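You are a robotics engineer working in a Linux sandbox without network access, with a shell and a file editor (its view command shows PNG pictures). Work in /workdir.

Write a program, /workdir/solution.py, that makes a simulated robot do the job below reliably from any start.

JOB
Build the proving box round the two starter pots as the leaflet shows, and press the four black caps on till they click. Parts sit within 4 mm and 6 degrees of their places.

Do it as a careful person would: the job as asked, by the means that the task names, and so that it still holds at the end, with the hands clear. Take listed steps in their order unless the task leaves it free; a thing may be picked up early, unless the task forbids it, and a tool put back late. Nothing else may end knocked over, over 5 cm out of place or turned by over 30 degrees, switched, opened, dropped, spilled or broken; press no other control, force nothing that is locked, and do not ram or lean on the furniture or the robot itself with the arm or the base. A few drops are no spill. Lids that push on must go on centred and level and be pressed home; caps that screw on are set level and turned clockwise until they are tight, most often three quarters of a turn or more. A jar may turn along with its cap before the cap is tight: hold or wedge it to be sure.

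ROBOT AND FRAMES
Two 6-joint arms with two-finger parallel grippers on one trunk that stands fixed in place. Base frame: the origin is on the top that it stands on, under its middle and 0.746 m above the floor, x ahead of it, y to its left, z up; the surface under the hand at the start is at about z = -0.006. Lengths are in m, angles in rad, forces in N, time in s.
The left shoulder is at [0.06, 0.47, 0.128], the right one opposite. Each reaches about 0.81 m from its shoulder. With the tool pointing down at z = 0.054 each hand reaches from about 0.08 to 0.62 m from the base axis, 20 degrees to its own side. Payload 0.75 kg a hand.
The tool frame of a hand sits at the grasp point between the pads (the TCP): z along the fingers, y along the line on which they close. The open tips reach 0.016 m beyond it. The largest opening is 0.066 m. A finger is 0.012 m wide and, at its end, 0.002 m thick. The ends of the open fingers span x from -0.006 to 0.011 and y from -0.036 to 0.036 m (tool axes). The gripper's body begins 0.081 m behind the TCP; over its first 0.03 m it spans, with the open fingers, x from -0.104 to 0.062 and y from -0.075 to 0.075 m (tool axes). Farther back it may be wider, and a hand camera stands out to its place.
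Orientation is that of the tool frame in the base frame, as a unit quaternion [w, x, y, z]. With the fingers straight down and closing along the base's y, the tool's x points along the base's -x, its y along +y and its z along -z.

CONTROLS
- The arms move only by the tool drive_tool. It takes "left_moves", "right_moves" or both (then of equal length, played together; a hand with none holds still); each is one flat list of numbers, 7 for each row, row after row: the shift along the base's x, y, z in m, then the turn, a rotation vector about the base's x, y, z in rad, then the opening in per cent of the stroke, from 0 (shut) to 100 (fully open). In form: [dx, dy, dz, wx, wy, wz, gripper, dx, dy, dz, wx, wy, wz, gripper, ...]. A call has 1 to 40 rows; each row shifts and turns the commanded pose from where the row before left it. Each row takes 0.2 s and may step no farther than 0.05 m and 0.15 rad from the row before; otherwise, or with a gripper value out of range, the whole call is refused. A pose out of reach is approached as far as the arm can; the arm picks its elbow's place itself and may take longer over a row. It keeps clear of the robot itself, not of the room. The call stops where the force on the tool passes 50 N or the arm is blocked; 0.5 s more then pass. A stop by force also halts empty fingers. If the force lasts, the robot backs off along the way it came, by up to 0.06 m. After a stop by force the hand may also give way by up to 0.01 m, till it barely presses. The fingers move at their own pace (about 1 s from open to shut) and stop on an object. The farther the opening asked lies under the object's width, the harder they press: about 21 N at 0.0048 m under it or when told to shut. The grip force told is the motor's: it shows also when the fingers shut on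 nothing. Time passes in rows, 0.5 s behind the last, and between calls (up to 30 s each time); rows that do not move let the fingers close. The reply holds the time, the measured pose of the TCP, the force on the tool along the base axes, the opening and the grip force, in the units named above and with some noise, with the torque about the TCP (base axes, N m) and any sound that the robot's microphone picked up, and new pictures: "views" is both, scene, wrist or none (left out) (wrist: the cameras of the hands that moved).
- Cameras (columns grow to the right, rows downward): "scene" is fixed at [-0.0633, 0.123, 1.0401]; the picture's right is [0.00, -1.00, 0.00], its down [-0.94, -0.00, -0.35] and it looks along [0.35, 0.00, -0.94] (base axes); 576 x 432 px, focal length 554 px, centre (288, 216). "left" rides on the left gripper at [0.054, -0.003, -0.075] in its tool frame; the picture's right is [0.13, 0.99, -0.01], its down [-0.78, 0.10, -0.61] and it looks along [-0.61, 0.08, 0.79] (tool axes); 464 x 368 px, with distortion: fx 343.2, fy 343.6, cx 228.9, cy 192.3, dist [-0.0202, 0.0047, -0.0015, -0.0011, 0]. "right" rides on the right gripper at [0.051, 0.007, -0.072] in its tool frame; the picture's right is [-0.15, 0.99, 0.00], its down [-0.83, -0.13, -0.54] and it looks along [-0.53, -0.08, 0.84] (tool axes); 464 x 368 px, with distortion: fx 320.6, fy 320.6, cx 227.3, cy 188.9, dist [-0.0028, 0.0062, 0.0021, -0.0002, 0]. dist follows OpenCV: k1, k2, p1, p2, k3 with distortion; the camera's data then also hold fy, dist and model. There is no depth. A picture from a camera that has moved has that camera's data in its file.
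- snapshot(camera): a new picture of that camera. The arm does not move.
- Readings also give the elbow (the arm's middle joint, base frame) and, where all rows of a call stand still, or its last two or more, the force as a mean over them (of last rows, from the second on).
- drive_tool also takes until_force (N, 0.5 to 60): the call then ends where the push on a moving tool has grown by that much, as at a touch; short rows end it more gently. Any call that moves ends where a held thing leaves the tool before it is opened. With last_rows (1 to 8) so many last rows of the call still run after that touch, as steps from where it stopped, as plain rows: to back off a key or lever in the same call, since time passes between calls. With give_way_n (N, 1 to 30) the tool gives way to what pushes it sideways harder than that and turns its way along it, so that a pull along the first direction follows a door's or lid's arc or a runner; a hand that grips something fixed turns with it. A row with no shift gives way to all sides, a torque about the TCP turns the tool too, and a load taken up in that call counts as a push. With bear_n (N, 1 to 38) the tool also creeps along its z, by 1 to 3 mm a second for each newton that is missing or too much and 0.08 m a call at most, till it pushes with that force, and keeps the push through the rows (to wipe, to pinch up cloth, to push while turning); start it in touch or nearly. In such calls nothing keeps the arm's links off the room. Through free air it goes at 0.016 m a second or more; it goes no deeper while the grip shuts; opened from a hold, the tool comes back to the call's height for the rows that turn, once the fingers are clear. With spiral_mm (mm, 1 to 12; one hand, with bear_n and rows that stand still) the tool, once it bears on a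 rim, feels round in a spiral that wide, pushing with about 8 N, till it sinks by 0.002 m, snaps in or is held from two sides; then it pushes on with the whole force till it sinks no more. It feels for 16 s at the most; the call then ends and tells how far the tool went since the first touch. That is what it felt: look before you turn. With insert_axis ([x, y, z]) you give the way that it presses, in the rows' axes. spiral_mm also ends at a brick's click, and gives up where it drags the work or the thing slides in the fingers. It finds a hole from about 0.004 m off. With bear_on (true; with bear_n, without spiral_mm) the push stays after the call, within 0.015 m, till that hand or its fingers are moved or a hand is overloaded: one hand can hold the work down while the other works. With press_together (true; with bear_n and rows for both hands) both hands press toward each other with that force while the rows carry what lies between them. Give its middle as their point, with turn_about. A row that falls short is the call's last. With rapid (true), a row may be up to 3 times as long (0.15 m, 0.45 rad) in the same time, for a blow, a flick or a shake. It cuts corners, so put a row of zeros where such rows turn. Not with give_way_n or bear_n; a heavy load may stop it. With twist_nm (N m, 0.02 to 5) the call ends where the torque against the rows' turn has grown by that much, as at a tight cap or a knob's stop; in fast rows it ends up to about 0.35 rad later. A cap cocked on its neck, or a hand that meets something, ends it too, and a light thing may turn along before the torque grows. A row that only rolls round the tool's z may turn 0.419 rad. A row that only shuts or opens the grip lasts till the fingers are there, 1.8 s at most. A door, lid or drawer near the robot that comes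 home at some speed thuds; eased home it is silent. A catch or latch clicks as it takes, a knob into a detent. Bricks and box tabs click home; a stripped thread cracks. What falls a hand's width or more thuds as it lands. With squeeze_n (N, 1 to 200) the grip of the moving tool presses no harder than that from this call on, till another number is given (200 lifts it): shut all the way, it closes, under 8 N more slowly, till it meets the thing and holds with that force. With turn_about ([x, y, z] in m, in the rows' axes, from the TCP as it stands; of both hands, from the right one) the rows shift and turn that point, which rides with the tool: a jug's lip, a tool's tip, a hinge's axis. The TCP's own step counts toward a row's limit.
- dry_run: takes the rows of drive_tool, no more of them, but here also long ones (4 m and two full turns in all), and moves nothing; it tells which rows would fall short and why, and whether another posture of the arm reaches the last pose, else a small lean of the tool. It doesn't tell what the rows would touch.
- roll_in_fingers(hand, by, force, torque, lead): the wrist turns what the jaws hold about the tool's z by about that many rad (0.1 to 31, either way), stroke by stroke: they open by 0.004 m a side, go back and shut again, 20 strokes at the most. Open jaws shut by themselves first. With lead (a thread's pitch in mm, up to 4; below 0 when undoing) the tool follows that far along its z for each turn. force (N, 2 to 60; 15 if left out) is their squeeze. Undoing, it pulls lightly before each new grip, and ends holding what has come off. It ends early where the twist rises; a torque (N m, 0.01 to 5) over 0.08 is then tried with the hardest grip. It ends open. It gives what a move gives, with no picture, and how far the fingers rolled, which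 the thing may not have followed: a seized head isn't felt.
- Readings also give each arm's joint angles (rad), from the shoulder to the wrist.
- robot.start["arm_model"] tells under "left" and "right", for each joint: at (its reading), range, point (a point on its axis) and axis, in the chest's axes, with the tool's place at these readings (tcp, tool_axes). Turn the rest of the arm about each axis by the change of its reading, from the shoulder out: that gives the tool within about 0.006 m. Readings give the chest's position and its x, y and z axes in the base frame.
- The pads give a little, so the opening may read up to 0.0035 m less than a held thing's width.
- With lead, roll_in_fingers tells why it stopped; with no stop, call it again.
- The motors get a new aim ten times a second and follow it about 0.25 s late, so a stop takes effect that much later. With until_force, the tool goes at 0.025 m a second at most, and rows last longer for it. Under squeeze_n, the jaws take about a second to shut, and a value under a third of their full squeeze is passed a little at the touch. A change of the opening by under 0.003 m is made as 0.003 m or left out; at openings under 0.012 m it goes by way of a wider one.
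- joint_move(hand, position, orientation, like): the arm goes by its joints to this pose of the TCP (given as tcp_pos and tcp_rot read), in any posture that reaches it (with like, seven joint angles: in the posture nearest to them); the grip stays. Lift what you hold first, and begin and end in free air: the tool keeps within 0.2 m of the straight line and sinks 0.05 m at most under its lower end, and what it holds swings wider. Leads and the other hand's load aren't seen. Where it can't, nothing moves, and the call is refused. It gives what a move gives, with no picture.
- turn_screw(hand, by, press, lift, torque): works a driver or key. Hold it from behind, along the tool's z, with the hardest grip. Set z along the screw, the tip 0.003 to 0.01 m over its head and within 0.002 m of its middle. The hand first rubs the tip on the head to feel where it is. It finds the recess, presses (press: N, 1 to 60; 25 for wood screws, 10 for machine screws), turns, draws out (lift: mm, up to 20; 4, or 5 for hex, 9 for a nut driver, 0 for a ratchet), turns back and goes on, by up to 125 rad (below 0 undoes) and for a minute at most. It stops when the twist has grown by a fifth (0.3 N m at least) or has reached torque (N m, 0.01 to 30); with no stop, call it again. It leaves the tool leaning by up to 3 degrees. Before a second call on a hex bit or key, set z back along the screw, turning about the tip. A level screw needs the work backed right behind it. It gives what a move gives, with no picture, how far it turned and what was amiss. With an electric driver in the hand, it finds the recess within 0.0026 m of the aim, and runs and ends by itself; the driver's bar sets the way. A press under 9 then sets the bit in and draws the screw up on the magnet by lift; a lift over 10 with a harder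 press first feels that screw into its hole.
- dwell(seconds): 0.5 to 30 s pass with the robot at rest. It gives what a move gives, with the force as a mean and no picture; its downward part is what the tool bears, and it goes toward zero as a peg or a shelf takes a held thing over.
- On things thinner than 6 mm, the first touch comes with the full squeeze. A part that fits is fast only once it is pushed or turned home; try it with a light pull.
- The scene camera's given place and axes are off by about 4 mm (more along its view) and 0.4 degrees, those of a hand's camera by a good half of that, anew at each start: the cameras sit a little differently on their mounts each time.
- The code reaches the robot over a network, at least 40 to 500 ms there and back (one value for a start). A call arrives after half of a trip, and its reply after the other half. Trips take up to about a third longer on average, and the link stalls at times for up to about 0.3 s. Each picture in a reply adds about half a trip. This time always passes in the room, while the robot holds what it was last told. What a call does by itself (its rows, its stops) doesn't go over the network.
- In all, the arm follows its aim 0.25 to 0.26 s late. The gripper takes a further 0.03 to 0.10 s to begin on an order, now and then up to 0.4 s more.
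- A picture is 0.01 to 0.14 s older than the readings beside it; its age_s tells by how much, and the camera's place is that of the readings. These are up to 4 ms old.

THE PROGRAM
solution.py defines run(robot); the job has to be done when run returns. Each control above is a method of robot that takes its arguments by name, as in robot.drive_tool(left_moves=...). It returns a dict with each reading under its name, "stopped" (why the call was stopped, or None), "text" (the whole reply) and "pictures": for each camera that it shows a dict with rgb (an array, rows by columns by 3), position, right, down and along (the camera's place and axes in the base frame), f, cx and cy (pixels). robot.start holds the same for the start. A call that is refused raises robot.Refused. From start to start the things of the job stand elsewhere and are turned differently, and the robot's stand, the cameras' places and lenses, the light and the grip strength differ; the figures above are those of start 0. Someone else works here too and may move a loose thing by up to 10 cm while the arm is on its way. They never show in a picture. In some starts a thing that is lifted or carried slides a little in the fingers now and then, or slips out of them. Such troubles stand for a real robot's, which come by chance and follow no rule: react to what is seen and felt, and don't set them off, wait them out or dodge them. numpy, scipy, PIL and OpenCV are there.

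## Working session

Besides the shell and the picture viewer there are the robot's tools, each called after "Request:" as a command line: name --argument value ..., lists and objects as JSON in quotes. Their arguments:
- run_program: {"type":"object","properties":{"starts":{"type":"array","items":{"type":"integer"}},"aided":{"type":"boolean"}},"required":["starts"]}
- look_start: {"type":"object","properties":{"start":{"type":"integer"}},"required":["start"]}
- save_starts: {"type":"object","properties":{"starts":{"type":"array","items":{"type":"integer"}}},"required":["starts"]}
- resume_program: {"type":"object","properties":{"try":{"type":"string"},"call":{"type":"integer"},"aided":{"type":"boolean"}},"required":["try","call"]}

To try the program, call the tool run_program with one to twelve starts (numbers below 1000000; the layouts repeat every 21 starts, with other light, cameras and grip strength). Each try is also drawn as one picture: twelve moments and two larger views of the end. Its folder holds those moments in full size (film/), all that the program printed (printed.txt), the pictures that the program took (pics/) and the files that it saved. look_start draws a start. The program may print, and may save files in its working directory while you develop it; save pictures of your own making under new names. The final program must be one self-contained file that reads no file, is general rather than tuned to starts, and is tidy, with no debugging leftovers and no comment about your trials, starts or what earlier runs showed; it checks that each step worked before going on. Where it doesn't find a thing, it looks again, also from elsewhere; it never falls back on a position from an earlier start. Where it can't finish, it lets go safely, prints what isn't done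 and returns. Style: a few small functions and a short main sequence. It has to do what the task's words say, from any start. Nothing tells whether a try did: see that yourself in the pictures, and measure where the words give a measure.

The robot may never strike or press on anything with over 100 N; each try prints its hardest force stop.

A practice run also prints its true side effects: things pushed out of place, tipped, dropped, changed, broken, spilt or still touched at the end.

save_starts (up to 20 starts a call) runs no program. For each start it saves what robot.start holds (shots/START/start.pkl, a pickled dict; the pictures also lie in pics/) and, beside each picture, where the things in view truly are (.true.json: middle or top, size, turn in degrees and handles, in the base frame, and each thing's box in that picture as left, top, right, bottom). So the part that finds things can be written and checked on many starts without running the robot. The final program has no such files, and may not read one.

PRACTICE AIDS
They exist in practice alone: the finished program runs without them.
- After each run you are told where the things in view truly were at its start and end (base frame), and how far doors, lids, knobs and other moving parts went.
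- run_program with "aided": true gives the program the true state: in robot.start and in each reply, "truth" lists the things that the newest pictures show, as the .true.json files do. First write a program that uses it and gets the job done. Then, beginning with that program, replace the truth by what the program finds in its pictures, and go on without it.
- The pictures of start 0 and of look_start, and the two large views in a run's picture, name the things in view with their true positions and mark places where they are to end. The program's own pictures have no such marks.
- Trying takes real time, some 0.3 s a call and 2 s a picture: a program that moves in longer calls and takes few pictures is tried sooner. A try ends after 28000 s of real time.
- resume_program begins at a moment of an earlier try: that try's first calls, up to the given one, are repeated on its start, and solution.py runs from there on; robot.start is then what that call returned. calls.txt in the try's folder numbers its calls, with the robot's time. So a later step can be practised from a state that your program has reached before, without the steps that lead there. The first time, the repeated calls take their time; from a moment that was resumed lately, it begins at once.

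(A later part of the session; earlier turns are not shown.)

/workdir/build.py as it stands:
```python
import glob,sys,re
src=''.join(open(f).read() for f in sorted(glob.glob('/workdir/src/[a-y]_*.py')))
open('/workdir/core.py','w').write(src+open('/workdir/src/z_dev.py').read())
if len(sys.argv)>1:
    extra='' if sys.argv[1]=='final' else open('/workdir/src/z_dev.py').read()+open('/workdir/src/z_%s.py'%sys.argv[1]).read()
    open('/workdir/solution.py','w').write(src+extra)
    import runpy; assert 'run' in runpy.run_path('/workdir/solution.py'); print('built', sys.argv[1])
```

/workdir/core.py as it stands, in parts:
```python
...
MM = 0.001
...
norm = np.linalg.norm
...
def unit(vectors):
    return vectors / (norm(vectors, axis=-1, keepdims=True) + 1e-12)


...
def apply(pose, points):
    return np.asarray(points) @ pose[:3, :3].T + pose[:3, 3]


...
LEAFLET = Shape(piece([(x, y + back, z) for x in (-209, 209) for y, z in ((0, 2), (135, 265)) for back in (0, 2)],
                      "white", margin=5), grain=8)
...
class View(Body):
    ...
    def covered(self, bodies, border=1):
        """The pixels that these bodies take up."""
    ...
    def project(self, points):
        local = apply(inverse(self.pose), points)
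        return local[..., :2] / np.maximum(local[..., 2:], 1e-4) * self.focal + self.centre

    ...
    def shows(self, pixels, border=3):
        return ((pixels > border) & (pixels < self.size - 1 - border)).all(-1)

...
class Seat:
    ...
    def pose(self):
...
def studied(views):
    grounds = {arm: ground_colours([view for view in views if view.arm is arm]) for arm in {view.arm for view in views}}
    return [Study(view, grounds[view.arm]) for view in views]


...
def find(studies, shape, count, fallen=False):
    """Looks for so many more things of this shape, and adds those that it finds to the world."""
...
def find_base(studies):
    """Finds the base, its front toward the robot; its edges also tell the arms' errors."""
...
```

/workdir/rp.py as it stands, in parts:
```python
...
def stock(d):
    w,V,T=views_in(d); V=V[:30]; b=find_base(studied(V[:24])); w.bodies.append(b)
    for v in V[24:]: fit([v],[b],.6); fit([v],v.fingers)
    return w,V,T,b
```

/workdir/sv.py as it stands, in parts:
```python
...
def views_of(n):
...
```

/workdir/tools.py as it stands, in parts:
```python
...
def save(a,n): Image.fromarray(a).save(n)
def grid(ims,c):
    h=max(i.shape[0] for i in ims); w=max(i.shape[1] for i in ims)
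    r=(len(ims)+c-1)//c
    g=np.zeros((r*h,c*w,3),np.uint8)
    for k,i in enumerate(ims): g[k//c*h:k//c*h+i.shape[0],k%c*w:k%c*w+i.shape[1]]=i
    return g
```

```bash
cd /workdir && cat src/k_find.py src/l_survey.py src/z_dev.py src/z_run1.py src/z_run2.py
```

```text
# ---------------------------------------------------------------- finding things in pictures

BENCH = np.moveaxis(np.mgrid[-0.04:0.72:0.004, -0.76:0.76:0.004, :1], 0, -1)[:, :, 0]
SIGHTS = unit(np.array([cell for cell in itertools.product(range(-2, 3), repeat=3) if 2 in np.abs(cell)]))
EDGES, AHEAD, FACES = slice(0, 28), slice(28, 56), slice(56, 70)
SLANTS, NEEDED, BARE_SPREAD = 8, 0.35, np.float32([0.25, 0.03, 0.05])

# Which of its own axes may point up where a part is laid out, and where it has fallen.
LAID = {THERMOMETER: (EX, -EZ, EZ)}
FALLEN = {POST: (EX, -EX, EY, -EY), CAP: (EX,), RYE: (EX, -EX, EY, -EY), WHEAT: (EX, -EX, EY, -EY)}
LOOKALIKES = {POST: 4, LID: 2, THERMOMETER: 2}


@functools.cache
def sketches(shape):
    """For each line of sight: some points on the shape's edges, and some on its faces with their colours."""
    drawn = []
    for eye in shape.middle + SIGHTS * (0.35 + shape.radius):
        index = shape.contour(eye)
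        toward = shape.points[index] - eye
        index = index[shape.cast(eye, unit(toward))[0] > norm(toward, axis=1) - 2 * MM]
        index = index[np.linspace(0, len(index) - 1, 28).astype(int)] if len(index) else np.zeros(28, int)
        rays = unit(RANDOM.uniform(shape.low, shape.high, (200, 3)) - eye)
        reach, plane = shape.cast(eye, rays)
        hits = np.resize(np.flatnonzero(reach < np.inf), 14)
        material = shape.materials[shape.owner[plane[hits]]]
        if shape is PANE:
            material[::2] = MATERIAL["glass before table"]
        points = np.vstack([shape.points[index], (shape.points + shape.strides)[index], eye + (np.minimum(reach, 1) * rays.T).T[hits]])
        drawn.append((points - shape.middle, shaded(material, shape.planes[plane[hits], :3]), COLOUR_SPREADS[material]))
    return [np.array(item, np.float32) for item in zip(*drawn)]


class Study:
    """What a search needs to know of each pixel of a view."""

    def __init__(self, view, ground):
        self.view, self.colours, self.distances = view, view.colours.reshape(-1, 3), edge_distances(view)
        self.bare = (likeness(self.colours[:, None], ground, BARE_SPREAD).max(1) > 0.2) & (self.distances.min(0) > 16)
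        self.hide([], 0)

    def hide(self, bodies, margin):
        """From now on, all that lies behind the robot, or behind or just before these bodies, counts as unseen."""
        view, (width, height) = self.view, self.view.size.tolist()
        rays = view.rays(np.mgrid[1.5:height:4, 1.5:width:4][::-1].reshape(2, -1).T)
        reach = cast([body.frozen() for body in bodies], view.pose[:3, 3], rays).reach
        depths = np.minimum(reach, 9) * (rays @ view.pose[:3, 2]) - margin
        depths = cv2.resize(depths.reshape(-1, (width + 2) // 4), (width, height), interpolation=cv2.INTER_NEAREST)
        self.horizon = np.float16(np.where(view.covered(view.robot, 7), -9, depths)).ravel()

    def pixels(self, x, y, z):
        """For points in the camera's frame: their pixels' numbers, whether they are seen, their columns and rows."""
        (fx, fy), (cx, cy), (width, height) = (item.tolist() for item in (self.view.focal, self.view.centre, self.view.size))
        columns, rows = x / np.maximum(z, 0.001) * fx + cx, y / np.maximum(z, 0.001) * fy + cy
        inside = (columns > 3) & (columns < width - 4) & (rows > 3) & (rows < height - 4)
        numbers = ((rows + 0.5).astype(np.int32) * width + (columns + 0.5).astype(np.int32)) * inside
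        return numbers, inside & (z < self.horizon.take(numbers)), columns, rows

    def look_up(self, points):
        return self.pixels(*np.moveaxis(apply(inverse(self.view.pose), points), -1, 0))[:2]


def edge_distances(view):
    """For each slant and pixel: how many quarter pixels it is to an edge of that slant."""
    colours = view.colours / np.hypot((0.015, 0.009, 0.012), 2 * view.grain).astype(np.float32)
    colours[..., 1] = 1.7 * cv2.GaussianBlur(colours[..., 1], (0, 0), 1.2)
    across, down = (cv2.Sobel(colours, -1, *order, scale=12.5) for order in ((1, 0), (0, 1)))
    strongest = (across ** 2 + down ** 2).argmax(2)[..., None]
    across, down = (np.take_along_axis(slopes, strongest, 2)[..., 0] for slopes in (across, down))
    edges = cv2.Canny(across.astype(np.int16), down.astype(np.int16), 80, 150, L2gradient=True) > 0
    slants = np.arctan2(across, -down)
    distances = [cv2.distanceTransform(np.uint8(~edges | (abs(np.sin(slants - k * np.pi / SLANTS)) > 0.4)), cv2.DIST_L2, 3)
                 for k in range(SLANTS)]
    return (4 * np.minimum(distances, 63)).astype(np.uint8).reshape(SLANTS, -1)


def ground_colours(views):
    """The colours that the table and the mats have in these views."""
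    colours, found = np.vstack([view.colours[::9, ::9].reshape(-1, 3) for view in views]), []
    for material in (MATERIAL["table"], MATERIAL["mat"]):
        colour = COLOURS[material]
        for spread in np.geomspace(1.5 * COLOUR_SPREADS[material], BARE_SPREAD, 8):
            colour = np.average(colours, 0, likeness(colours, colour, 0.6 * spread) + 1e-12)
        found.append(colour)
    return np.float32(found)


def studied(views):
    grounds = {arm: ground_colours([view for view in views if view.arm is arm]) for arm in {view.arm for view in views}}
    return [Study(view, grounds[view.arm]) for view in views]


def likeness(colours, expected, spreads):
    return np.exp(((colours - expected) / spreads) ** 2 @ np.full(3, -0.15, np.float32))


def rough_scores(studies, part, middles, axes, blur):
    """For many poses of a part: how well the views show its edges and colours there."""
    sums, (points, colours, spreads) = np.zeros((4, len(middles))), sketches(part.shape)
    for study in studies:
        view, pose = study.view, study.view.pose
        local = np.float32((middles - pose[:3, 3]) @ pose[:3, :3])
        near = np.flatnonzero((local[:, 2] > 0.05) & view.shows(view.project(middles), -300 * part.shape.radius))
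        turned = np.float32(part.scale * pose[:3, :3].T @ axes[near])
        sight = ((local[near, None] @ turned)[:, 0] @ SIGHTS.T).argmin(1)
        numbers, shown, x, y = study.pixels(*(turned @ points[sight].swapaxes(1, 2) + local[near, :, None]).swapaxes(0, 1))
        slants = np.rint(np.arctan2(y[:, AHEAD] - y[:, EDGES], x[:, AHEAD] - x[:, EDGES]) * (SLANTS / np.pi))
        distances = study.distances[slants.astype(np.int32) % SLANTS, numbers[:, EDGES]]
        closeness = np.maximum(1 - distances / (4 + float(4 * blur * view.focal[0]) / local[near, 2:]), 0)
        alike = likeness(study.colours.take(numbers[:, FACES], 0), colours[sight], spreads[sight])
        terms = (closeness * shown[:, EDGES], shown[:, EDGES], alike * shown[:, FACES], shown[:, FACES])
        sums[:, near] += np.array([term.mean(1) for term in terms]) * (0.4 / norm(local[near], axis=1)) ** 2
    return sums[0] / (sums[1] + 0.3) * np.sqrt(sums[2] / (sums[3] + 0.3))


def busy_spots(studies):
    """The spots of the table near which something unknown seems to stand."""
    votes = np.zeros(BENCH.shape[:2])
    for study in studies:
        numbers, shown = study.look_up(BENCH)
        votes += shown * np.where(study.bare[numbers], -2, 1)
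    return BENCH[cv2.dilate(np.uint8(votes > 0), np.ones((9, 9), np.uint8)) > 0]


def promising_spots(studies, part, spots, pitch):
    """Those of these places for its middle that show the part's colours, best first. Over the box they lie higher."""
    for body in part.world.bodies:
        if body.shape in (BASE, LID):
            over = (abs(apply(inverse(body.pose), spots)) < body.shape.high * body.scale)[:, :2].all(1)
            top = body.pose[2, 3] + body.shape.pieces[0].corners[:, 2].max() * body.scale
            spots = np.vstack([spots, spots[over] + (top - part.world.table.pose[2, 3] - 3 * MM) * EZ])
    materials, votes = np.unique(part.shape.materials), np.zeros(len(spots))
    if part.shape is PANE:
        materials = [*materials, MATERIAL["glass before table"]]
    for study in studies:
        numbers, shown = study.look_up(spots)
        alike = likeness(study.colours[numbers[shown], None], COLOURS[materials] - 0.2 * EX, COLOUR_SPREADS[materials] + 0.1 * EX)
        votes[shown] += alike.max(1) - 0.35 - 0.2 * study.bare[numbers[shown]]
    spots = spots[np.argsort(-votes)[:(votes > 0).sum()]]
    return spots[np.sort(np.unique(np.floor(spots / pitch) @ (1, 1e3, 1e6), return_index=True)[1])]


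def resting_poses(studies, part, ups, pitch):
    """A grid of the poses in which the part may rest, as its middles and axes."""
    middles, axes, busy = [], [], busy_spots(studies) + part.world.table.pose[:3, 3] + MAT_TOP / 2 * MM * EZ
    for up in ups:
        lying = Rotation.align_vectors([EZ], [up])[0].as_matrix()
        corners = (part.shape.corners - part.shape.middle) @ lying.T * part.scale
        sweep = 2 * np.pi / (len(part.alike) if up[2] else 1)
        count = math.ceil(sweep * norm(corners[:, :2], axis=1).max() / (1.5 * pitch))
        spots = promising_spots(studies, part, busy - corners[:, 2].min() * EZ, pitch)[:30000 // count]
        for angle in np.arange(count) * sweep / count:
            middles.append(spots)
            axes.append(np.broadcast_to(rot(EZ * angle) @ lying, (len(spots), 3, 3)))
    return np.vstack(middles), np.vstack(axes)


def distinct(middles, scores, spacing, count):
    """The numbers of the best scores whose places lie apart."""
    chosen, left = [], np.argsort(-scores)
    while len(left) and len(chosen) < count:
        chosen.append(left[0])
        left = left[norm(middles[left] - middles[left[0]], axis=1) > spacing]
    return chosen


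def likely_poses(studies, part, ups):
    """The poses at which the views look most like the part, best first."""
    radius = part.shape.radius
    pitch = min(3 * MM + radius / 9, 25 * MM)
    middles, axes = resting_poses(studies, part, ups, pitch)
    if not len(middles):
        return []
    scores = np.concatenate([rough_scores(studies, part, middles[k:k + 3000], axes[k:k + 3000], 1.5 * pitch)
                             for k in range(0, len(middles), 3000)])
    sway = np.array([0.3, 0.3, 6 if part.shape is POST else 2]) / max(radius, 0.03)
    for blur, count in zip(np.geomspace(1.3 * pitch, 2 * MM, 7), (70, 35, 20, 15, 12, 12, 12)):
        best = np.repeat(distinct(middles, scores, 1.2 * pitch, count), 30)
        shifts, turns = 0.015 * blur * RANDOM.standard_normal((2, len(best), 3)) * (np.arange(len(best)) % 30)[:, None]
        middles, axes = middles[best] + shifts * (1, 1, 0.6), Rotation.from_rotvec(turns * sway).as_matrix() @ axes[best]
        scores = rough_scores(studies, part, middles, axes, blur)
        best = scores.reshape(-1, 30).argmax(1) + np.arange(0, len(best), 30)
        middles, axes, scores = middles[best], axes[best], scores[best]
    return [(scores[k], frame(middles[k], axes[k]) @ frame(-part.shape.middle * part.scale))
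            for k in distinct(middles, scores, 2.2 * pitch, 12)]


def colour_match(views, part):
    """How well the pixels on the part have the colours of its materials rather than of what is behind it."""
    matches = [np.zeros(3)]
    for view in views:
        points = RANDOM.permutation(part.cloud())[:300]
        pixels = view.project(points + 2.5 * MM * unit(part.middle - points))
        pixels, solids = np.rint(pixels[view.shows(pixels)]).astype(int), view.scenery(part)
        hits = [cast(solids[first:], view.pose[:3, 3], view.rays(pixels)) for first in (0, 1)]
        alike, behind = (likeness(view.colours[pixels[:, 1], pixels[:, 0]], shaded(hit.material, hit.normal),
                                  COLOUR_SPREADS[hit.material]) * (hit.solid >= 0) for hit in hits)
        matches.append(np.maximum(alike - 0.5 * behind, 0)[hits[0].solid == 0])
    return np.concatenate(matches).mean()


def clearest(views, part, count=5, least=2):
    """The views that show most of the part."""
    amounts = np.array([visible_edges(view, part).weight.sum() for view in views])
    return [views[k] for k in np.argsort(-amounts)[:count] if amounts[k] > least]


def levelled(pose, shape):
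    """The pose turned about the part's middle till one of its axes is upright."""
    up = pose[:3, abs(pose[2, :3]).argmax()]
    middle = frame(apply(pose, shape.middle))
    return middle @ turn(np.cross(up, EZ) * np.sign(up[2])) @ inverse(middle) @ pose


def face_grooves(views, post):
    """Turns a post's frame by quarter turns till its grooves are where the views show them; tells if it did."""
    rows = [(7.6, POST_TOP)] * 2 + [(10, height) for height in (108, 90, 70, 50)]
    spots = np.array([(x, y, z) for x, z in rows for y in (-6, 0, 6)]) * MM * post.scale
    spots = np.vstack([apply(post.pose @ turn(EZ * side * np.pi / 2), spots) for side in range(4)])
    grooved = np.zeros(4)
    for view in views:
        pixels, toward = view.project(spots), spots - view.pose[:3, 3]
        gaps = cast(view.scenery(post), view.pose[:3, 3], unit(toward)).reach - norm(toward, axis=1)
        seen = (view.shows(pixels) & (abs(gaps) < MM)).reshape(4, -1, 3).all(2)
        left, middle, right = np.log(view.sample(pixels) + 10).reshape(4, -1, 3, 3).transpose(2, 0, 1, 3)
        darkness = (np.minimum(left, right) - middle)[..., 0]
        width = norm(np.diff(pixels.reshape(4, -1, 3, 2), axis=2)[:, :, 0], axis=2)
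        grooved += (seen * np.clip(width - 1.5, 0, 5) * np.clip(darkness - 0.05, -0.06, 0.12)).sum(1)
    quarters = (grooved + np.roll(grooved, -1) + (0.1, 0, 0, 0)).argmax()
    post.relabel(turn(EZ * quarters * np.pi / 2))
    DEV.g = grooved
    return quarters > 0


def try_pose(views, part, pose, tilt):
    """Fits the part from about this pose, and tells how well it matches the views then."""
    part.put(pose, part.world.table)
    girth = norm((part.cloud() - part.middle)[:, :2], axis=1).max()
    part.loosen(2 + part.shape.radius / 0.06, (tilt, tilt, 2 + 0.2 / girth), frame(part.middle))
    return fit(views, [part], 0).support * (0.9 if part.shape is PANE else math.sqrt(colour_match(views, part)))


def best_way(views, part, pose):
    """The best of the ways in which the part can stand at about this pose."""
    world, count, middle = part.world, LOOKALIKES.get(part.shape, 1), frame(apply(pose, part.shape.middle * part.scale))
    part.put(pose, world.table)
    views, memory, trials = clearest(views, part), world.remember(), [SimpleNamespace(score=0)]
    ways = [middle @ turn(EZ * 2 * np.pi * k / count) @ inverse(middle) @ levelled(pose, part.shape) for k in range(count)]
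    for guess, tilt in [*zip(ways, [1] * count), (pose, 4)] if views else ():
        score = try_pose(views, part, guess, tilt) - 0.005 * tilt
        trials.append(SimpleNamespace(score=score, views=views, pose=part.pose, tilt=tilt))
        world.recall(memory)
    return max(trials, key=lambda trial: trial.score)


def overlaps(part, pose):
    """Whether another thing is known to be where the upper half of the part would be."""
    points = apply(pose, part.shape.cloud * part.scale)
    known = cKDTree(np.vstack([body.cloud() for body in part.world.bodies]), balanced_tree=False)
    gaps = known.query(points[points[:, 2] >= np.median(points[:, 2])], distance_upper_bound=7 * MM)[0]
    return np.isfinite(gaps).mean() > 0.3


def find(studies, shape, count, fallen=False):
    """Looks for so many more things of this shape, and adds those that it finds to the world."""
    views, world = [study.view for study in studies], studies[0].view.world
    probe, found = Part(world, shape), []
    for study in studies:
        study.hide([body for body in world.bodies if body.shape is not PANE], -0.05 if fallen else 0.04)
    guesses = likely_poses(studies, probe, LAID.get(shape, (EZ,)) + (FALLEN.get(shape, ()) if fallen else ()))
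    guesses = [pose for score, pose in guesses if score > 0.1 and not overlaps(probe, pose)]
    for way in sorted((best_way(views, probe, pose) for pose in guesses[:count + 3]), key=lambda way: -way.score):
        if len(found) < count and way.score > NEEDED and not overlaps(probe, way.pose):
            found.append(Part(world, shape))
            try_pose(way.views, found[-1], way.pose, way.tilt)
            world.bodies.append(found[-1])
    return found


# ---------------------------------------------------------------- taking stock

def tour(arm):
    """Views of the arm's half of the table, from high up and from several sides."""
    side, views = np.sign(arm.shoulder[1]), []
    park(arm.other)
    park(arm)
    for waist, near, far, way in ((-0.05, 0.17, 0.3, 1), (-0.65, 0.22, 0.38, -1), (-1.3, 0.28, 0.38, 1)):
        for reach, roll in ((far, -2.2), (far, -0.4), (near, 0.4), (far, 2.2)):
            goal = arm.solve(frame(arm.shoulder * (1, 1, 0), rot(EZ * side * waist))
                             @ frame((reach, 0, ALOFT), rot(EZ * way * roll) @ rot(EY * 0.1) @ DOWN))
            if goal is not None:
                arm.follow(joint_path(arm, [arm.posture.angles, goal]))
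                views.append(arm.look(lasting=True))
    return views


def views_of(arm, focus, distances, count):
    """Some views of a place, from wherever the arm can get."""
    park(arm.other)
    return [arm.look(lasting=True) for _ in range(count) if reach_any(arm, viewpoints(arm, focus, distances, (5, 50)))]


def find_base(studies):
    """Finds the base, its front toward the robot; its edges also tell the arms' errors."""
    views, world = [study.view for study in studies], studies[0].view.world
    base = Part(world, BASE)
    guesses = [(*guess, study.view) for study in studies for guess in likely_poses([study], base, (EZ,))[:1]]
    for _, pose, view in sorted(guesses, key=lambda guess: -guess[0])[:5]:
        base.put(frame((*pose[:2, 3], world.table.pose[2, 3]), rot(EZ * (heading(pose) % np.pi - np.pi))), world.table)
        base.loosen((25, 25, 0), (0, 0, 4))
        if fit([view], [base], 0.6).good:
            for other in clearest([item for item in views if item is not view], base, len(views), 40):
                fit([other], [base], 0.6)
            return base
    return None


def calibrate(world):
    """Looks all over the table and at the base; gives the base and the views."""
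    for arm in world.arms:
        fit([arm.view], arm.view.fingers)
    for _ in range(2):
        views = [view for arm in world.arms for view in tour(arm)]
        base = find_base(views)
        if base:
            world.bodies.append(base)
            for arm in world.arms[::-1]:
                for view in views_of(arm, base.middle, (0.42, 0.55), 3):
                    fit([view], [base], 0.6)
                    fit([view], view.fingers)
                    views.append(view)
            return base, views
    raise Trouble("the base is not to be seen")


def map_room(studies, base):
    """Frees the room near the kit through which bare table, mats or known parts are seen."""
    kit, votes = [body for body in base.world.bodies if body.shape is not LEAFLET], np.full(CELLS.shape[:3], 0.7)
    for study in studies:
        study.hide([], 0)
        numbers, shown = study.look_up(CELLS)
        votes += shown * np.where(study.view.covered(kit, 15).ravel(), -0.6, np.where(study.bare, -1.3, 1))[numbers]
    evidence = np.cumsum(np.clip(votes, -3, 2) * np.exp(-CELLS[..., 2] / 0.06), 2)
    heights = np.uint8((evidence.argmax(2) + 1) * (evidence.max(2) > 0))
    heights = cv2.dilate(cv2.medianBlur(heights, 3), np.ones((3, 3), np.uint8))
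    apart = cKDTree(np.vstack([body.cloud()[::5, :2] for body in kit])).query(CELLS[:, :, :1, :2])[0]
    free = (np.arange(CELLS.shape[2]) >= heights[..., None]) & (apart < 0.2) | (apart < 0.04)
    base.world.room = room_round(free & (apply(inverse(base.pose), CELLS)[..., 1] < 0.33))


import pickle, time, sys, traceback
SHAPES = {k: v for k, v in list(globals().items()) if isinstance(v, Shape)}
SHAPES.update({'F%d' % k: v for k, v in FINGERS.items()}); SHAPES.update({'L%d' % k: v for k, v in LIMBS.items()})
NAME = {id(v): k for k, v in SHAPES.items()}
DEV = SimpleNamespace(calls=0, fits=0, truth={}, log=None, time=0)
np.set_printoptions(precision=1, suppress=True, linewidth=200)
def log(*a):
    if DEV.log: print('[%d %.0fs cpu%.0f]' % (DEV.calls, DEV.time, time.process_time()), *a, file=DEV.log, flush=True)
class Spy:
    def __init__(s, robot):
        s.robot, s.start, s.Refused = robot, robot.start, robot.Refused
        DEV.log = open('dev.txt', 'w'); s.f = open('calls.pkl', 'wb'); pickle.dump(('start', {}, robot.start), s.f)
    def __getattr__(s, name):
        def call(**kw):
            r = getattr(s.robot, name)(**kw); DEV.calls += 1; DEV.time = r.get('time', 0); DEV.last = r
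            pickle.dump((name, kw, r if DEV.pics else dict(r, pictures={})), s.f); s.f.flush()
            if r.get('pictures') and 'truth' in r: DEV.truth = r['truth']
            if r['stopped']: log('STOPPED', r['stopped'])
            for l in r['text'].split('\n'):
                if l and not l.startswith(('left', 'right', 'chest', 'time', 'truth')) and not r.get('pictures'): log('TEXT', l[:200])
            return r
        return call
class Dump(pickle.Pickler):
    def persistent_id(s, o):
        if isinstance(o, Shape): return ('shape', NAME[id(o)])
        if isinstance(o, Spy): return ('none',)
        if isinstance(o, type) and o.__name__ in globals() and o.__module__ == Shape.__module__: return ('class', o.__name__)
        if isinstance(o, np.ndarray) and o.size > 150000 and (o.dtype != np.uint8 or o.ndim != 3) and o.shape[0] != o.shape[-1]: return ('none',)
_fit = fit
def fit(views, bodies, *a, **k):
    DEV.fits += 1
    if DEV.log and DEV.dump:
        os.makedirs('fits', exist_ok=True)
        keep = [(arm, arm.view) for arm in bodies[0].world.arms]
        for arm, v in keep: arm.view = v if v in views else None
        Dump(open('fits/%d.pkl' % DEV.fits, 'wb')).dump((views, bodies, a, k))
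        for arm, v in keep: arm.view = v
    before = bodies[0].pose; r = _fit(views, bodies, *a, **k); d = difference(bodies[0].pose, before)
    log('  fit#%d' % DEV.fits, NAME[id(bodies[0].shape)], ''.join(v.arm.name[0] if v.arm else 's' for v in views), 'ok' if r.good else 'BAD', '%.2f/%d/%.1f' % (r.support, r.amount, r.surprise), d[:3] / MM, d[3:] / DEG)
    return r
DEV.dump = DEV.pics = True
_settle = Arm.settle_at
def settle_at(s, goal, point, *a):
    c = DEV.calls; e = lambda: (apply(s.hand.pose, point) - apply(goal, point)) / MM; e0 = e(); _settle(s, goal, point, *a)
    log('  settle', e0, '->', e(), DEV.calls - c)
Arm.settle_at = settle_at
def note(tag, arm, seat, part=None):
    d = difference((part or arm.held).pose, seat.pose); R = seat.ground.pose[:3, :3]
    log(' ', tag, d[:3] @ R / MM, d[3:] @ R / DEG, 'F', DEV.last.get(arm.name + '_ft_force'), 'gap %.1f' % (arm.gap / MM))
TRUE = {'proving box base': BASE, 'water dish': DISH, 'pot shelf': SHELF, 'rye starter pot': RYE, 'wheat starter pot': WHEAT, 'corner post': POST, 'window pane': PANE, 'end panel': PANEL, 'proving box lid': LID, 'dial thermometer': THERMOMETER, 'post cap': CAP}
def why(room, angles, gap, ignore=None, extra=0):
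    a = room.arm; p, wd = arm_cloud(a, angles, gap); T = tool_pose(a.shoulder, angles)
    p = np.vstack([p, apply(T, room.load)]); wd = np.r_[wd, np.full(len(room.load), .005)] + extra
    d = np.array([room.things.query(p)[0] - .0015, room.other.query(p)[0] - .025, .7 * (p[:, 2] - room.floor) + .002]) / wd
    k, i = np.unravel_index(d.argmin(), d.shape)
    who = NAME.get(id(min([b for b in a.world.bodies if b not in (ignore, a.held)], key=lambda b: norm(b.cloud() - p[i], axis=1).min()).shape)) if k == 0 else ('', 'arm', 'floor')[k]
    return '%.2f %s %s' % (1 - d.min(), who, (apply(inverse(T), p[i]) / MM).round().astype(int).tolist())
def run(robot):
    robot = Spy(robot)
    try: run1(robot)
    except Exception: log(traceback.format_exc()); print(traceback.format_exc()[-600:])
def run1(robot):
    w = World(); arms = [Arm(robot, w, n) for n in ('left', 'right')]
    T = robot.start['truth']; s = T[0]['size'][0] / .22; w.size.value = np.array([s]); w.covariance[0, 0] = .01 ** 2; z0 = T[0]['foot_top_z'][0]
    for t in T:
        if t['name'] not in TRUE or t['tilt'] > 45: continue
        b = Part(w, TRUE[t['name']]); R = rot(EZ * t['yaw'] * DEG)
        b.put(frame(t['centre'] - R @ b.shape.middle * s + EZ * (-.005 - z0), R), w.table)
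        b.loosen((2, 2, .6 * (b.shape is not BASE)), (t['tilt'], t['tilt'], 1), frame(b.middle)); w.bodies.append(b)
    base = w.bodies[0]
    for a in arms: fit([a.view], a.fingers); a.follow(joint_path(a, [a.posture.angles, lifted(a, a.posture.angles, .3 - a.hand.pose[2, 3], 0)]))
    for a in arms: park(a)
    for a in arms:
        for k in range(4):
            reach_any(a, viewpoints(a, base.middle, (.3, .36), (5, 35))); v = a.look(); fit([v], [base]); fit([v], a.fingers)
        park(a)
    seats = leaflet(base)
    for first in seats:
        c = [b for b in w.bodies if b.shape is first.shape and not b.seat]
        if not c: continue
        seat, part, plan = next_move([x for x in seats if x.shape is first.shape and not x.part], c); arm = plan.arm
        log('PLAN', seat.name, arm.name, '%.2f' % plan.cost, 'lean %.0f' % (math.acos(-plan.hold[2, 2] * .99999) / DEG))
        pick(plan); log('  picked gap %.1f of %.1f' % (arm.gap / MM, plan.width / MM))
        place(arm, seat); seat.part, part.seat = part, seat
        note('FINAL', arm, seat, part)
        arm.intent = []
        if part.shape is CAP: park(arm.other); push_home(arm, part, (12, 20, 28, 36, 44))
        elif height_over(part, seat) > 3 * MM and part.entry > .01: park(arm.other); push_home(arm, part, (4, 4, 6))
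    for a in arms: park(a)
def run(robot):
    robot = Spy(robot)
    try: run1(robot)
    except Exception: log(traceback.format_exc()); print(traceback.format_exc()[-600:])
def run1(robot):
    w = World(); arms = [Arm(robot, w, n) for n in ('left', 'right')]; DEV.dump = False
    base, V = calibrate(w); log('BASE', base.pose[:3, 3] / MM, heading(base.pose) / DEG, w.scale, len(V))
```

```bash
cd /workdir && cat ed.py rp.py t24.py fake.py lf.py sl.sh tools.py; ls; ls runs
```

```text
def sub(f,a,b,n=1):
    p='/workdir/src/'+f+'.py'; s=open(p).read(); assert s.count(a)>=1,(f,a); assert n==0 or s.count(a)==n,(f,a,s.count(a)); open(p,'w').write(s.replace(a,b))
def fn(f,name,new,indent=''):
    "replace a def/class block"
    import re
    p='/workdir/src/'+f+'.py'; L=open(p).read().split('\n')
    i=[k for k,l in enumerate(L) if re.match(indent+r'(def|class) '+name+r'\b',l)]; assert len(i)==1,(name,i); i=i[0]; j=i+1
    while j<len(L) and (not L[j].strip() or L[j].startswith(indent+' ')): j+=1
    while not L[j-1].strip(): j-=1
    while L[i-1].startswith(indent+'@'): i-=1
    if not new:
        while i and not L[i-1].strip(): i-=1
    open(p,'w').write('\n'.join(L[:i]+(new.strip('\n').split('\n') if new else [])+L[j:]))
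from dbg import *
import core
def calls(d):
    f=open(f'runs/{d}/calls.pkl','rb'); L=[]
    try:
        while 1: L.append(pickle.load(f))
    except EOFError: return L
def views_in(d,upto=999):
    L=calls(d); S=L[0][2]; w=World(); A={k:ArmModel(w,k,S) for k in('left','right')}; V=[]
    for k,a in A.items(): v=a.view_of(S['pictures'][k]); fit([v],v.fingers); a.held=None
    for _,kw,r in L[1:upto]:
        for a in A.values(): a.read(r)
        for k,p in r['pictures'].items(): V.append(A[k].view_of(p,True))
    return w,V,S.get('truth')
def stock(d):
    w,V,T=views_in(d); V=V[:30]; b=find_base(studied(V[:24])); w.bodies.append(b)
    for v in V[24:]: fit([v],[b],.6); fit([v],v.fingers)
    return w,V,T,b
from rp import *
import sv
K=((LEAFLET,1),(LID,1),(SHELF,1),(RYE,1),(WHEAT,1),(DISH,1),(PANEL,2),(POST,4),(PANE,2),(CAP,4),(THERMOMETER,1),(TUBE,1))
_bw=core.best_way; out=[]; W=[]
def bw(views,part,pose):
    r=_bw(views,part,pose)
    if r.score: part.put(r.pose,part.world.table); W.append((r.score,colour_match(r.views,part)))
    return r
core.best_way=bw
def centre(p): return apply(p.pose,(p.shape.low+p.shape.high)/2*p.scale)
def prep(n):
    if isinstance(n,str): return stock(n)
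    w,V,T=sv.views_of(n); b=find_base(studied(V)); w.bodies.append(b); return w,V,T,b
def detect(n,extra=True):
    global out
    w,V,T,b=prep(n); s=T[0]['size'][0]/.22; out=[]; t0=time.time(); w.S=S=studied(V)
    for sh,k in K:
        out.append('|'+NAME[id(sh)][:4]); W.clear(); find(S,sh,k); out+=[('%d/%d' if sh is CAP else '%d%.0s')%(100*a,100*c) for a,c in sorted(W)[::-1][max(k-2,0):k+1]]
        F=[x for x in w.bodies if x.shape is sh]
        if len(F)<k: out.append('COUNT%d'%len(F))
        for x in F[k:]: w.bodies.remove(x)
        for t in T:
            if TRUE.get(t['name']) is sh and F:
                p=min(F[:k],key=lambda p:norm(centre(p)-t['centre'])); e=norm(apply(inverse(b.pose),centre(p))-(b.shape.low+b.shape.high)/2*s-(np.array(t['centre'])-T[0]['centre'])@rot(EZ*T[0]['yaw']*DEG))/MM
                m={POST:360,LID:360}.get(sh,180); y=(heading(p.pose)/DEG-t['yaw']+m/2)%m-m/2
                if e>5 or abs(y)>3 and len(p.alike)<3: out.append('ERR%.0fmm,%.0fdeg'%(e,y))
    print(n,'%.0fs'%(time.time()-t0),'s%+.3f'%(w.scale-s),' '.join(out)); return w,V,T,b
def mosaic(w,V,n):
    g=np.stack(np.meshgrid(np.arange(.8,-.1,-.004),np.arange(.85,-.85,-.004),[w.table.pose[2,3]],indexing='ij'),-1)[:,:,0]; S=np.zeros(g.shape); W=np.zeros(g.shape[:2])+1e-12
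    for v in V:
        p=v.project(g); m=v.covered(v.robot,7); pi=np.clip(p,0,(463,367)).astype(int); ok=v.shows(p)&~m[pi[...,1],pi[...,0]]
        wt=ok*abs(unit(g-v.pose[:3,3])[...,2])**10; S+=wt[...,None]*v.rgb[pi[...,1],pi[...,0]]; W+=wt
    im=np.uint8(S/W[...,None]); cv2.putText(im,str(n),(3,14),0,.5,(0,255,255))
    for z,c in((.04,(0,0,255)),(.12,(0,255,0)),(.24,(255,0,0)),(.35,(255,255,255))):
        g[...,2]=z; o=map_coordinates(w.room,np.moveaxis(g-CELLS[0,0,0],-1,0)/CELL,order=1,mode='nearest')<0
        cv2.drawContours(im,cv2.findContours(np.uint8(o),cv2.RETR_LIST,1)[0],-1,c,1)
    return im
ALL=[f'013_start{n}' for n in(0,5,7,10,12,13,16,18)]+[3,11]
def job(n):
    w,V,T,b=detect(n); map_room(w.S,b); return mosaic(w,V,n)
if __name__=='__main__':
    import multiprocessing as mp
    save(grid(mp.Pool(2,maxtasksperchild=1).map(job,ALL,1),3),'/tmp/o.png')
from dbg import *
import core,t1
class Fake:
    Refused=RuntimeError
    def __init__(s,n):
        s.start=load(n); s.start['truth']=t1.truth(n); s.r=dict(s.start); s.r['stopped']=None; s.q={}; s.aim={}; s.sh={}; s.sg={}; s.rows=0
        for a in('left','right'):
            m=ArmModel(World(),a,s.start); s.q[a]=m.posture.readings; s.sh[a]=m.shoulder; s.sg[a]=m.signs; s.aim[a]=tool_pose(m.shoulder,s.q[a]-.0026*gravity_torques(m.shoulder,s.q[a]))
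    def snapshot(s,camera): return dict(s.r,text='')
    def drive_tool(s,**kw):
        for a in('left','right'):
            for row in np.reshape(kw.get(a+'_moves',[]),(-1,7)):
                assert norm(row[:3])<=.05 and norm(row[3:6])<=.15
                s.aim[a]=stepped(s.aim[a],row[:6]); q=joint_angles(s.sh[a],s.aim[a]); assert abs(q-s.q[a]).max()<.7,(q,s.q[a]); g=gravity_torques(s.sh[a],q); q=q+.0026*g; P=PLAY+.0008*abs(g); s.q[a]=np.clip(s.q[a],q-P,q+P)
                s.r[a+'_finger_gap']=row[6]*.00066 or s.width; s.rows+=1; s.r['time']+=.2
            s.r[a+'_joint angles']=np.insert(s.q[a]*s.sg[a],2,0); s.r[a+'_tcp_pos']=tool_pose(s.sh[a],s.q[a])[:3,3]
        return dict(s.r,text='')
def ffit(views,bodies,*a,**k):
    w=bodies[0].world; modes=free_modes(views,bodies); P=np.eye(modes.shape[1]); n=0
    for _,e in expected_edges(views,bodies,modes): P+=e.rates.T*e.precision@e.rates; n+=e.weight.sum()
    w.covariance-=modes@(np.eye(len(P))-np.linalg.inv(P))@modes.T
    return SimpleNamespace(good=n>4,support=1,amount=n,surprise=0)
core._fit=ffit; DEV.dump=False
_pick=core.pick
def pick(plan): F.width=plan.width; return _pick(plan)
core.pick=pick; exec(compile(open('src/z_run1.py').read(),'/workdir/src/z_run1.py','exec'),core.__dict__)
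if __name__=='__main__':
    for n in map(int,sys.argv[1:]):
        F=Fake(n); os.makedirs('/tmp/f',exist_ok=True); os.chdir('/tmp/f'); DEV.calls=0; core.run(F); os.chdir('/workdir')
        L=open('/tmp/f/dev.txt').read().split('\n'); print(n,'|'.join(l.split('PLAN')[1].replace('lean ','').replace('left ','L').replace('right ','R') for l in L if 'PLAN' in l),L[-2][:25])
from dbg import *
import core
class Load(pickle.Unpickler):
    def persistent_load(s,p):
        if p[0]=='shape': return SHAPES[p[1]]
        if p[0]=='class': return getattr(core,p[1])
        if p[0]=='img': return cv2.imdecode(np.frombuffer(p[1],np.uint8),1).astype(np.float32)
def lf(d,n): return Load(open(f'runs/{d}/fits/{n}.pkl','rb')).load()
def show(d,ns,k=2,h=170,raw=False,dofit=True,cols=4,out='/tmp/o.png',at=None,gain=1.2):
    ims=[]
    for n in ns:
        dd,n=n if isinstance(n,tuple) else (d,n)
        V,B,a,kw=lf(dd,n)
        if dofit: core._fit(V,B,*a,**kw)
        for v in V:
            c=B[0].middle if at is None else apply(B[0].pose,np.array(at)*MM)
            im=overlay(v,[] if raw else B,k,(c,h) if h else None,gain); cv2.putText(im,str(n),(3,14),0,.5,(255,255,0)); ims.append(im)
    save(grid(ims,cols),out)
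#!/bin/bash
# usage: sl.sh run  [from-pattern] [to-pattern] : compact log without fits
sed -n "/${2:-.}/,/${3:-ZZZZ}/p" runs/$1/dev.txt | sed -E 's/^\[([0-9]+) [0-9]+s cpu[0-9]+\] */\1 /; s/ +/ /g; s/\[ /[/g; s/\. / /g; s/\.\]/]/g; s/ \]/]/g; s/-0 /0 /g; s/,//g'
import pickle, json, numpy as np, cv2
from PIL import Image
def load(s): return pickle.load(open(f'shots/{s}/start.pkl','rb'))
def up(a,k=2): return cv2.resize(a,None,fx=k,fy=k,interpolation=cv2.INTER_CUBIC)
def save(a,n): Image.fromarray(a).save(n)
def grid(ims,c):
    h=max(i.shape[0] for i in ims); w=max(i.shape[1] for i in ims)
    r=(len(ims)+c-1)//c
    g=np.zeros((r*h,c*w,3),np.uint8)
    for k,i in enumerate(ims): g[k//c*h:k//c*h+i.shape[0],k%c*w:k%c*w+i.shape[1]]=i
    return g
build.py
colours.pkl
core.py
dbg.py
ed.py
fake.py
lf.py
pics
pnp18.pkl
pnp19.pkl
rp.py
runs
shots
sl.sh
solution.py
src
start0
sv.py
t1.py
t10.py
t11.py
t12.py
t13.py
t14.py
t15.py
t16.py
t17.py
t18.py
t19.py
t2.py
t20.py
t21.py
t22.py
t23.py
t24.py
t25.py
t26.py
t3.py
t4.py
t5.py
t6.py
t7.py
t8.py
t9.py
tools.py
002_start0
003_start18
003_start19
004_start18
004_start19
005_start18
006_start1
006_start11
006_start13
006_start14
006_start2
006_start3
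006_start4
006_start5
006_start7
006_start8
008_start0
008_start2
009_start0
010_start0
011_start0
011_start1
011_start2
011_start7
012_start0
012_start10
012_start12
012_start13
012_start15
012_start16
012_start18
012_start19
012_start5
012_start6
012_start7
012_start9
013_start0
013_start10
013_start12
013_start13
013_start16
013_start18
013_start5
013_start7
```

View /workdir/start0/pics/000_scene.png

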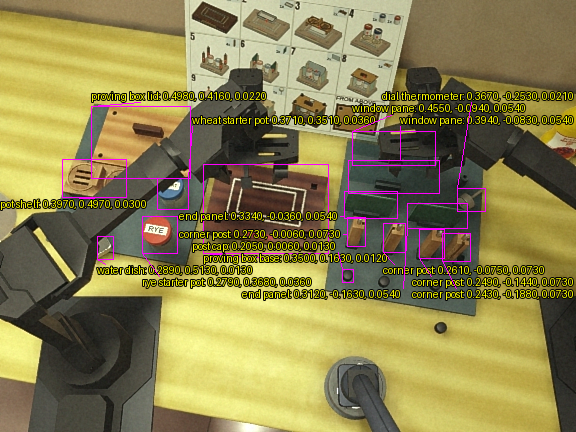

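```bash
cd /workdir && cat dbg.py sv.py && cat > t27.py <<'EOF'
from rp import *
import sv
def prep(n):
    if isinstance(n,str): return stock(n)
    w,V,T=sv.views_of(n); b=find_base(studied(V)); w.bodies.append(b); return w,V,T,b
def job(n):
    w,V,T,b=prep(n); S=studied(V); L=find(S,LEAFLET,1)
    if not L: return np.zeros((300,420,3),np.uint8)
    L=L[0]; a,h=np.meshgrid(np.arange(-210,210,.8),np.linspace(1,0,372)); g=apply(L.pose,np.stack([a,135*h,2+263*h],-1)*MM)
    A=np.zeros(g.shape); W=np.zeros(g.shape[:2])+1e-30; nrm=L.pose[:3,:3]@unit(np.array([0,-263,135.]))
    for v in V:
        p=v.project(g); m=v.covered(v.robot,7); pi=np.clip(p,0,(463,367)).astype(int); ok=v.shows(p)&~m[pi[...,1],pi[...,0]]
        d=g-v.pose[:3,3]; wt=ok*(abs(unit(d)@nrm)/norm(d,axis=-1)**2)**6; A+=wt[...,None]*cv2.remap(v.rgb,np.float32(p),None,cv2.INTER_CUBIC); W+=wt
    im=np.uint8(A/W[...,None]); cv2.putText(im,str(n),(3,14),0,.5,(255,0,0)); return im
if __name__=='__main__':
    import multiprocessing as mp
    save(grid(mp.Pool(2,maxtasksperchild=1).map(job,[f'013_start{n}' for n in(0,5,7,10,12,13,16,18)]+[3],1),3),'/tmp/o.png')
EOF
time python3 t27.py
```

```text
import os; os.system('python3 /workdir/build.py')
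from core import *
from tools import *
import time
np.set_printoptions(precision=2,suppress=True,linewidth=170)
def overlay(v,bodies,k=2,crop=None,gain=1,flip=True):
    im=up((255*np.clip(v.rgb*gain/255,0,1)**.8).astype(np.uint8),k); U=[]
    for b in bodies:
        e=visible_edges(v,b)
        for p,a,w in zip(e.pixels,e.along,e.weight):
            c=(p+.5)*k-.5; cv2.line(im,tuple(np.round((c-a*1)*16).astype(int)),tuple(np.round((c+a*1)*16).astype(int)),(0,255,255),1,cv2.LINE_AA,4)
    if crop is not None:
        c=(v.project(crop[0])*k).astype(int); h=crop[1]; c=np.clip(c,h,v.size*k-h).astype(int); im=im[c[1]-h:c[1]+h,c[0]-h:c[0]+h]
    return np.ascontiguousarray(im[::-1,::-1]) if v.arm and flip else im
SH={'proving box base':'BASE','water dish':'DISH','pot shelf':'SHELF','rye starter pot':'RYE','wheat starter pot':'WHEAT','corner post':'POST','window pane':'PANE','end panel':'PANEL','proving box lid':'LID','dial thermometer':'THERMOMETER','post cap':'CAP'}
from dbg import *
import core,sys
def views_of(n):
    L=pickle.load(open(f'runs/006_start{n}/log.pkl','rb')); w=World(); A={k:ArmModel(w,k,L[0]) for k in('left','right')}; V=[]
    for r in L:
        for a in A.values(): a.read(r)
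        for k,p in r['pictures'].items():
            if k in A:
                v=A[k].view_of(p,True); v.tag=r.get('tag'); V.append(v)
                if r is L[0]: fit([v],v.fingers)
    return w,V,L[0]['truth']
def build(n):
    w,V,T=views_of(n); s=T[0]['size'][0]/.22; w.size.value=np.array([s]); w.covariance[0,0]=.003**2; z0=T[0]['foot_top_z'][0]
    for t in T:
        if t['name'] not in TRUE or 45<t['tilt']<170: continue
        b=Part(w,TRUE[t['name']]); R=rot(EZ*t['yaw']*DEG); tilt=t['tilt']
        if tilt>170: R=R@rot(EX*np.pi); tilt=0
        b.put(frame(t['centre']-R@b.shape.middle*s+EZ*(-.005-z0),R),w.table); b.loosen((1.5,1.5,.6*(b.shape is not BASE)),(tilt,tilt,1),frame(b.middle)); w.bodies.append(b)
    for v in sorted(V,key=lambda v:v.tag!='cal'): fit([v],w.bodies[:1],.6)
    for b in w.bodies: b.r=fit(V,[b],.3)
    return w,V,T
STARTS=(1,2,3,4,5,7,8,11,13,14)
if __name__=='__main__':
    out={}
    for n in STARTS:
        w,V,T=build(n)
        for v in V:
            px=np.mgrid[4:460:3,4:364:3].reshape(2,-1).T.astype(float); rays=v.rays(px); sol=v.scenery(); h=cast(sol,v.pose[:3,3],rays); c=colour_of(cv2.blur(v.rgb,(3,3)))[px[:,1].astype(int),px[:,0].astype(int)]
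            hp=cast([b.frozen() for b in w.bodies if b.shape is PANE],v.pose[:3,3],rays); pane=hp.reach<h.reach
            g=v.pose[:3,3]+rays*(v.pose[2,3]/np.maximum(-rays[:,2],.01))[:,None]; uv=apply(inverse(w.bodies[0].pose),g)/w.scale/MM
            key=np.array([NAME[id(s.shape)] for s in sol]+['-'])[h.solid].astype(object)+':'+np.array(list(MATERIALS))[h.material]+np.where(h.normal[:,2]>.5,'^','|')
            free=h.solid<0; mat=free&(abs(abs(uv[:,0])-270)<100)&(abs(uv[:,1]-20)<130); tab=free&((abs(uv[:,0])>450)&(abs(uv[:,1])<150)|(abs(uv[:,0])<110)&(abs(uv[:,1]+150)<50))
            key[free]='x'; key[mat]='mat'; key[tab]='table'; key[pane]+='+pane'
            for k in set(key): out.setdefault((n,v.arm.name),{}).setdefault(k,[]).append(c[key==k])
    pickle.dump({a:{k:np.vstack(x) for k,x in d.items()} for a,d in out.items()},open('colours.pkl','wb'))
real	0m32.945s
user	0m57.005s
sys	0m1.231s
```

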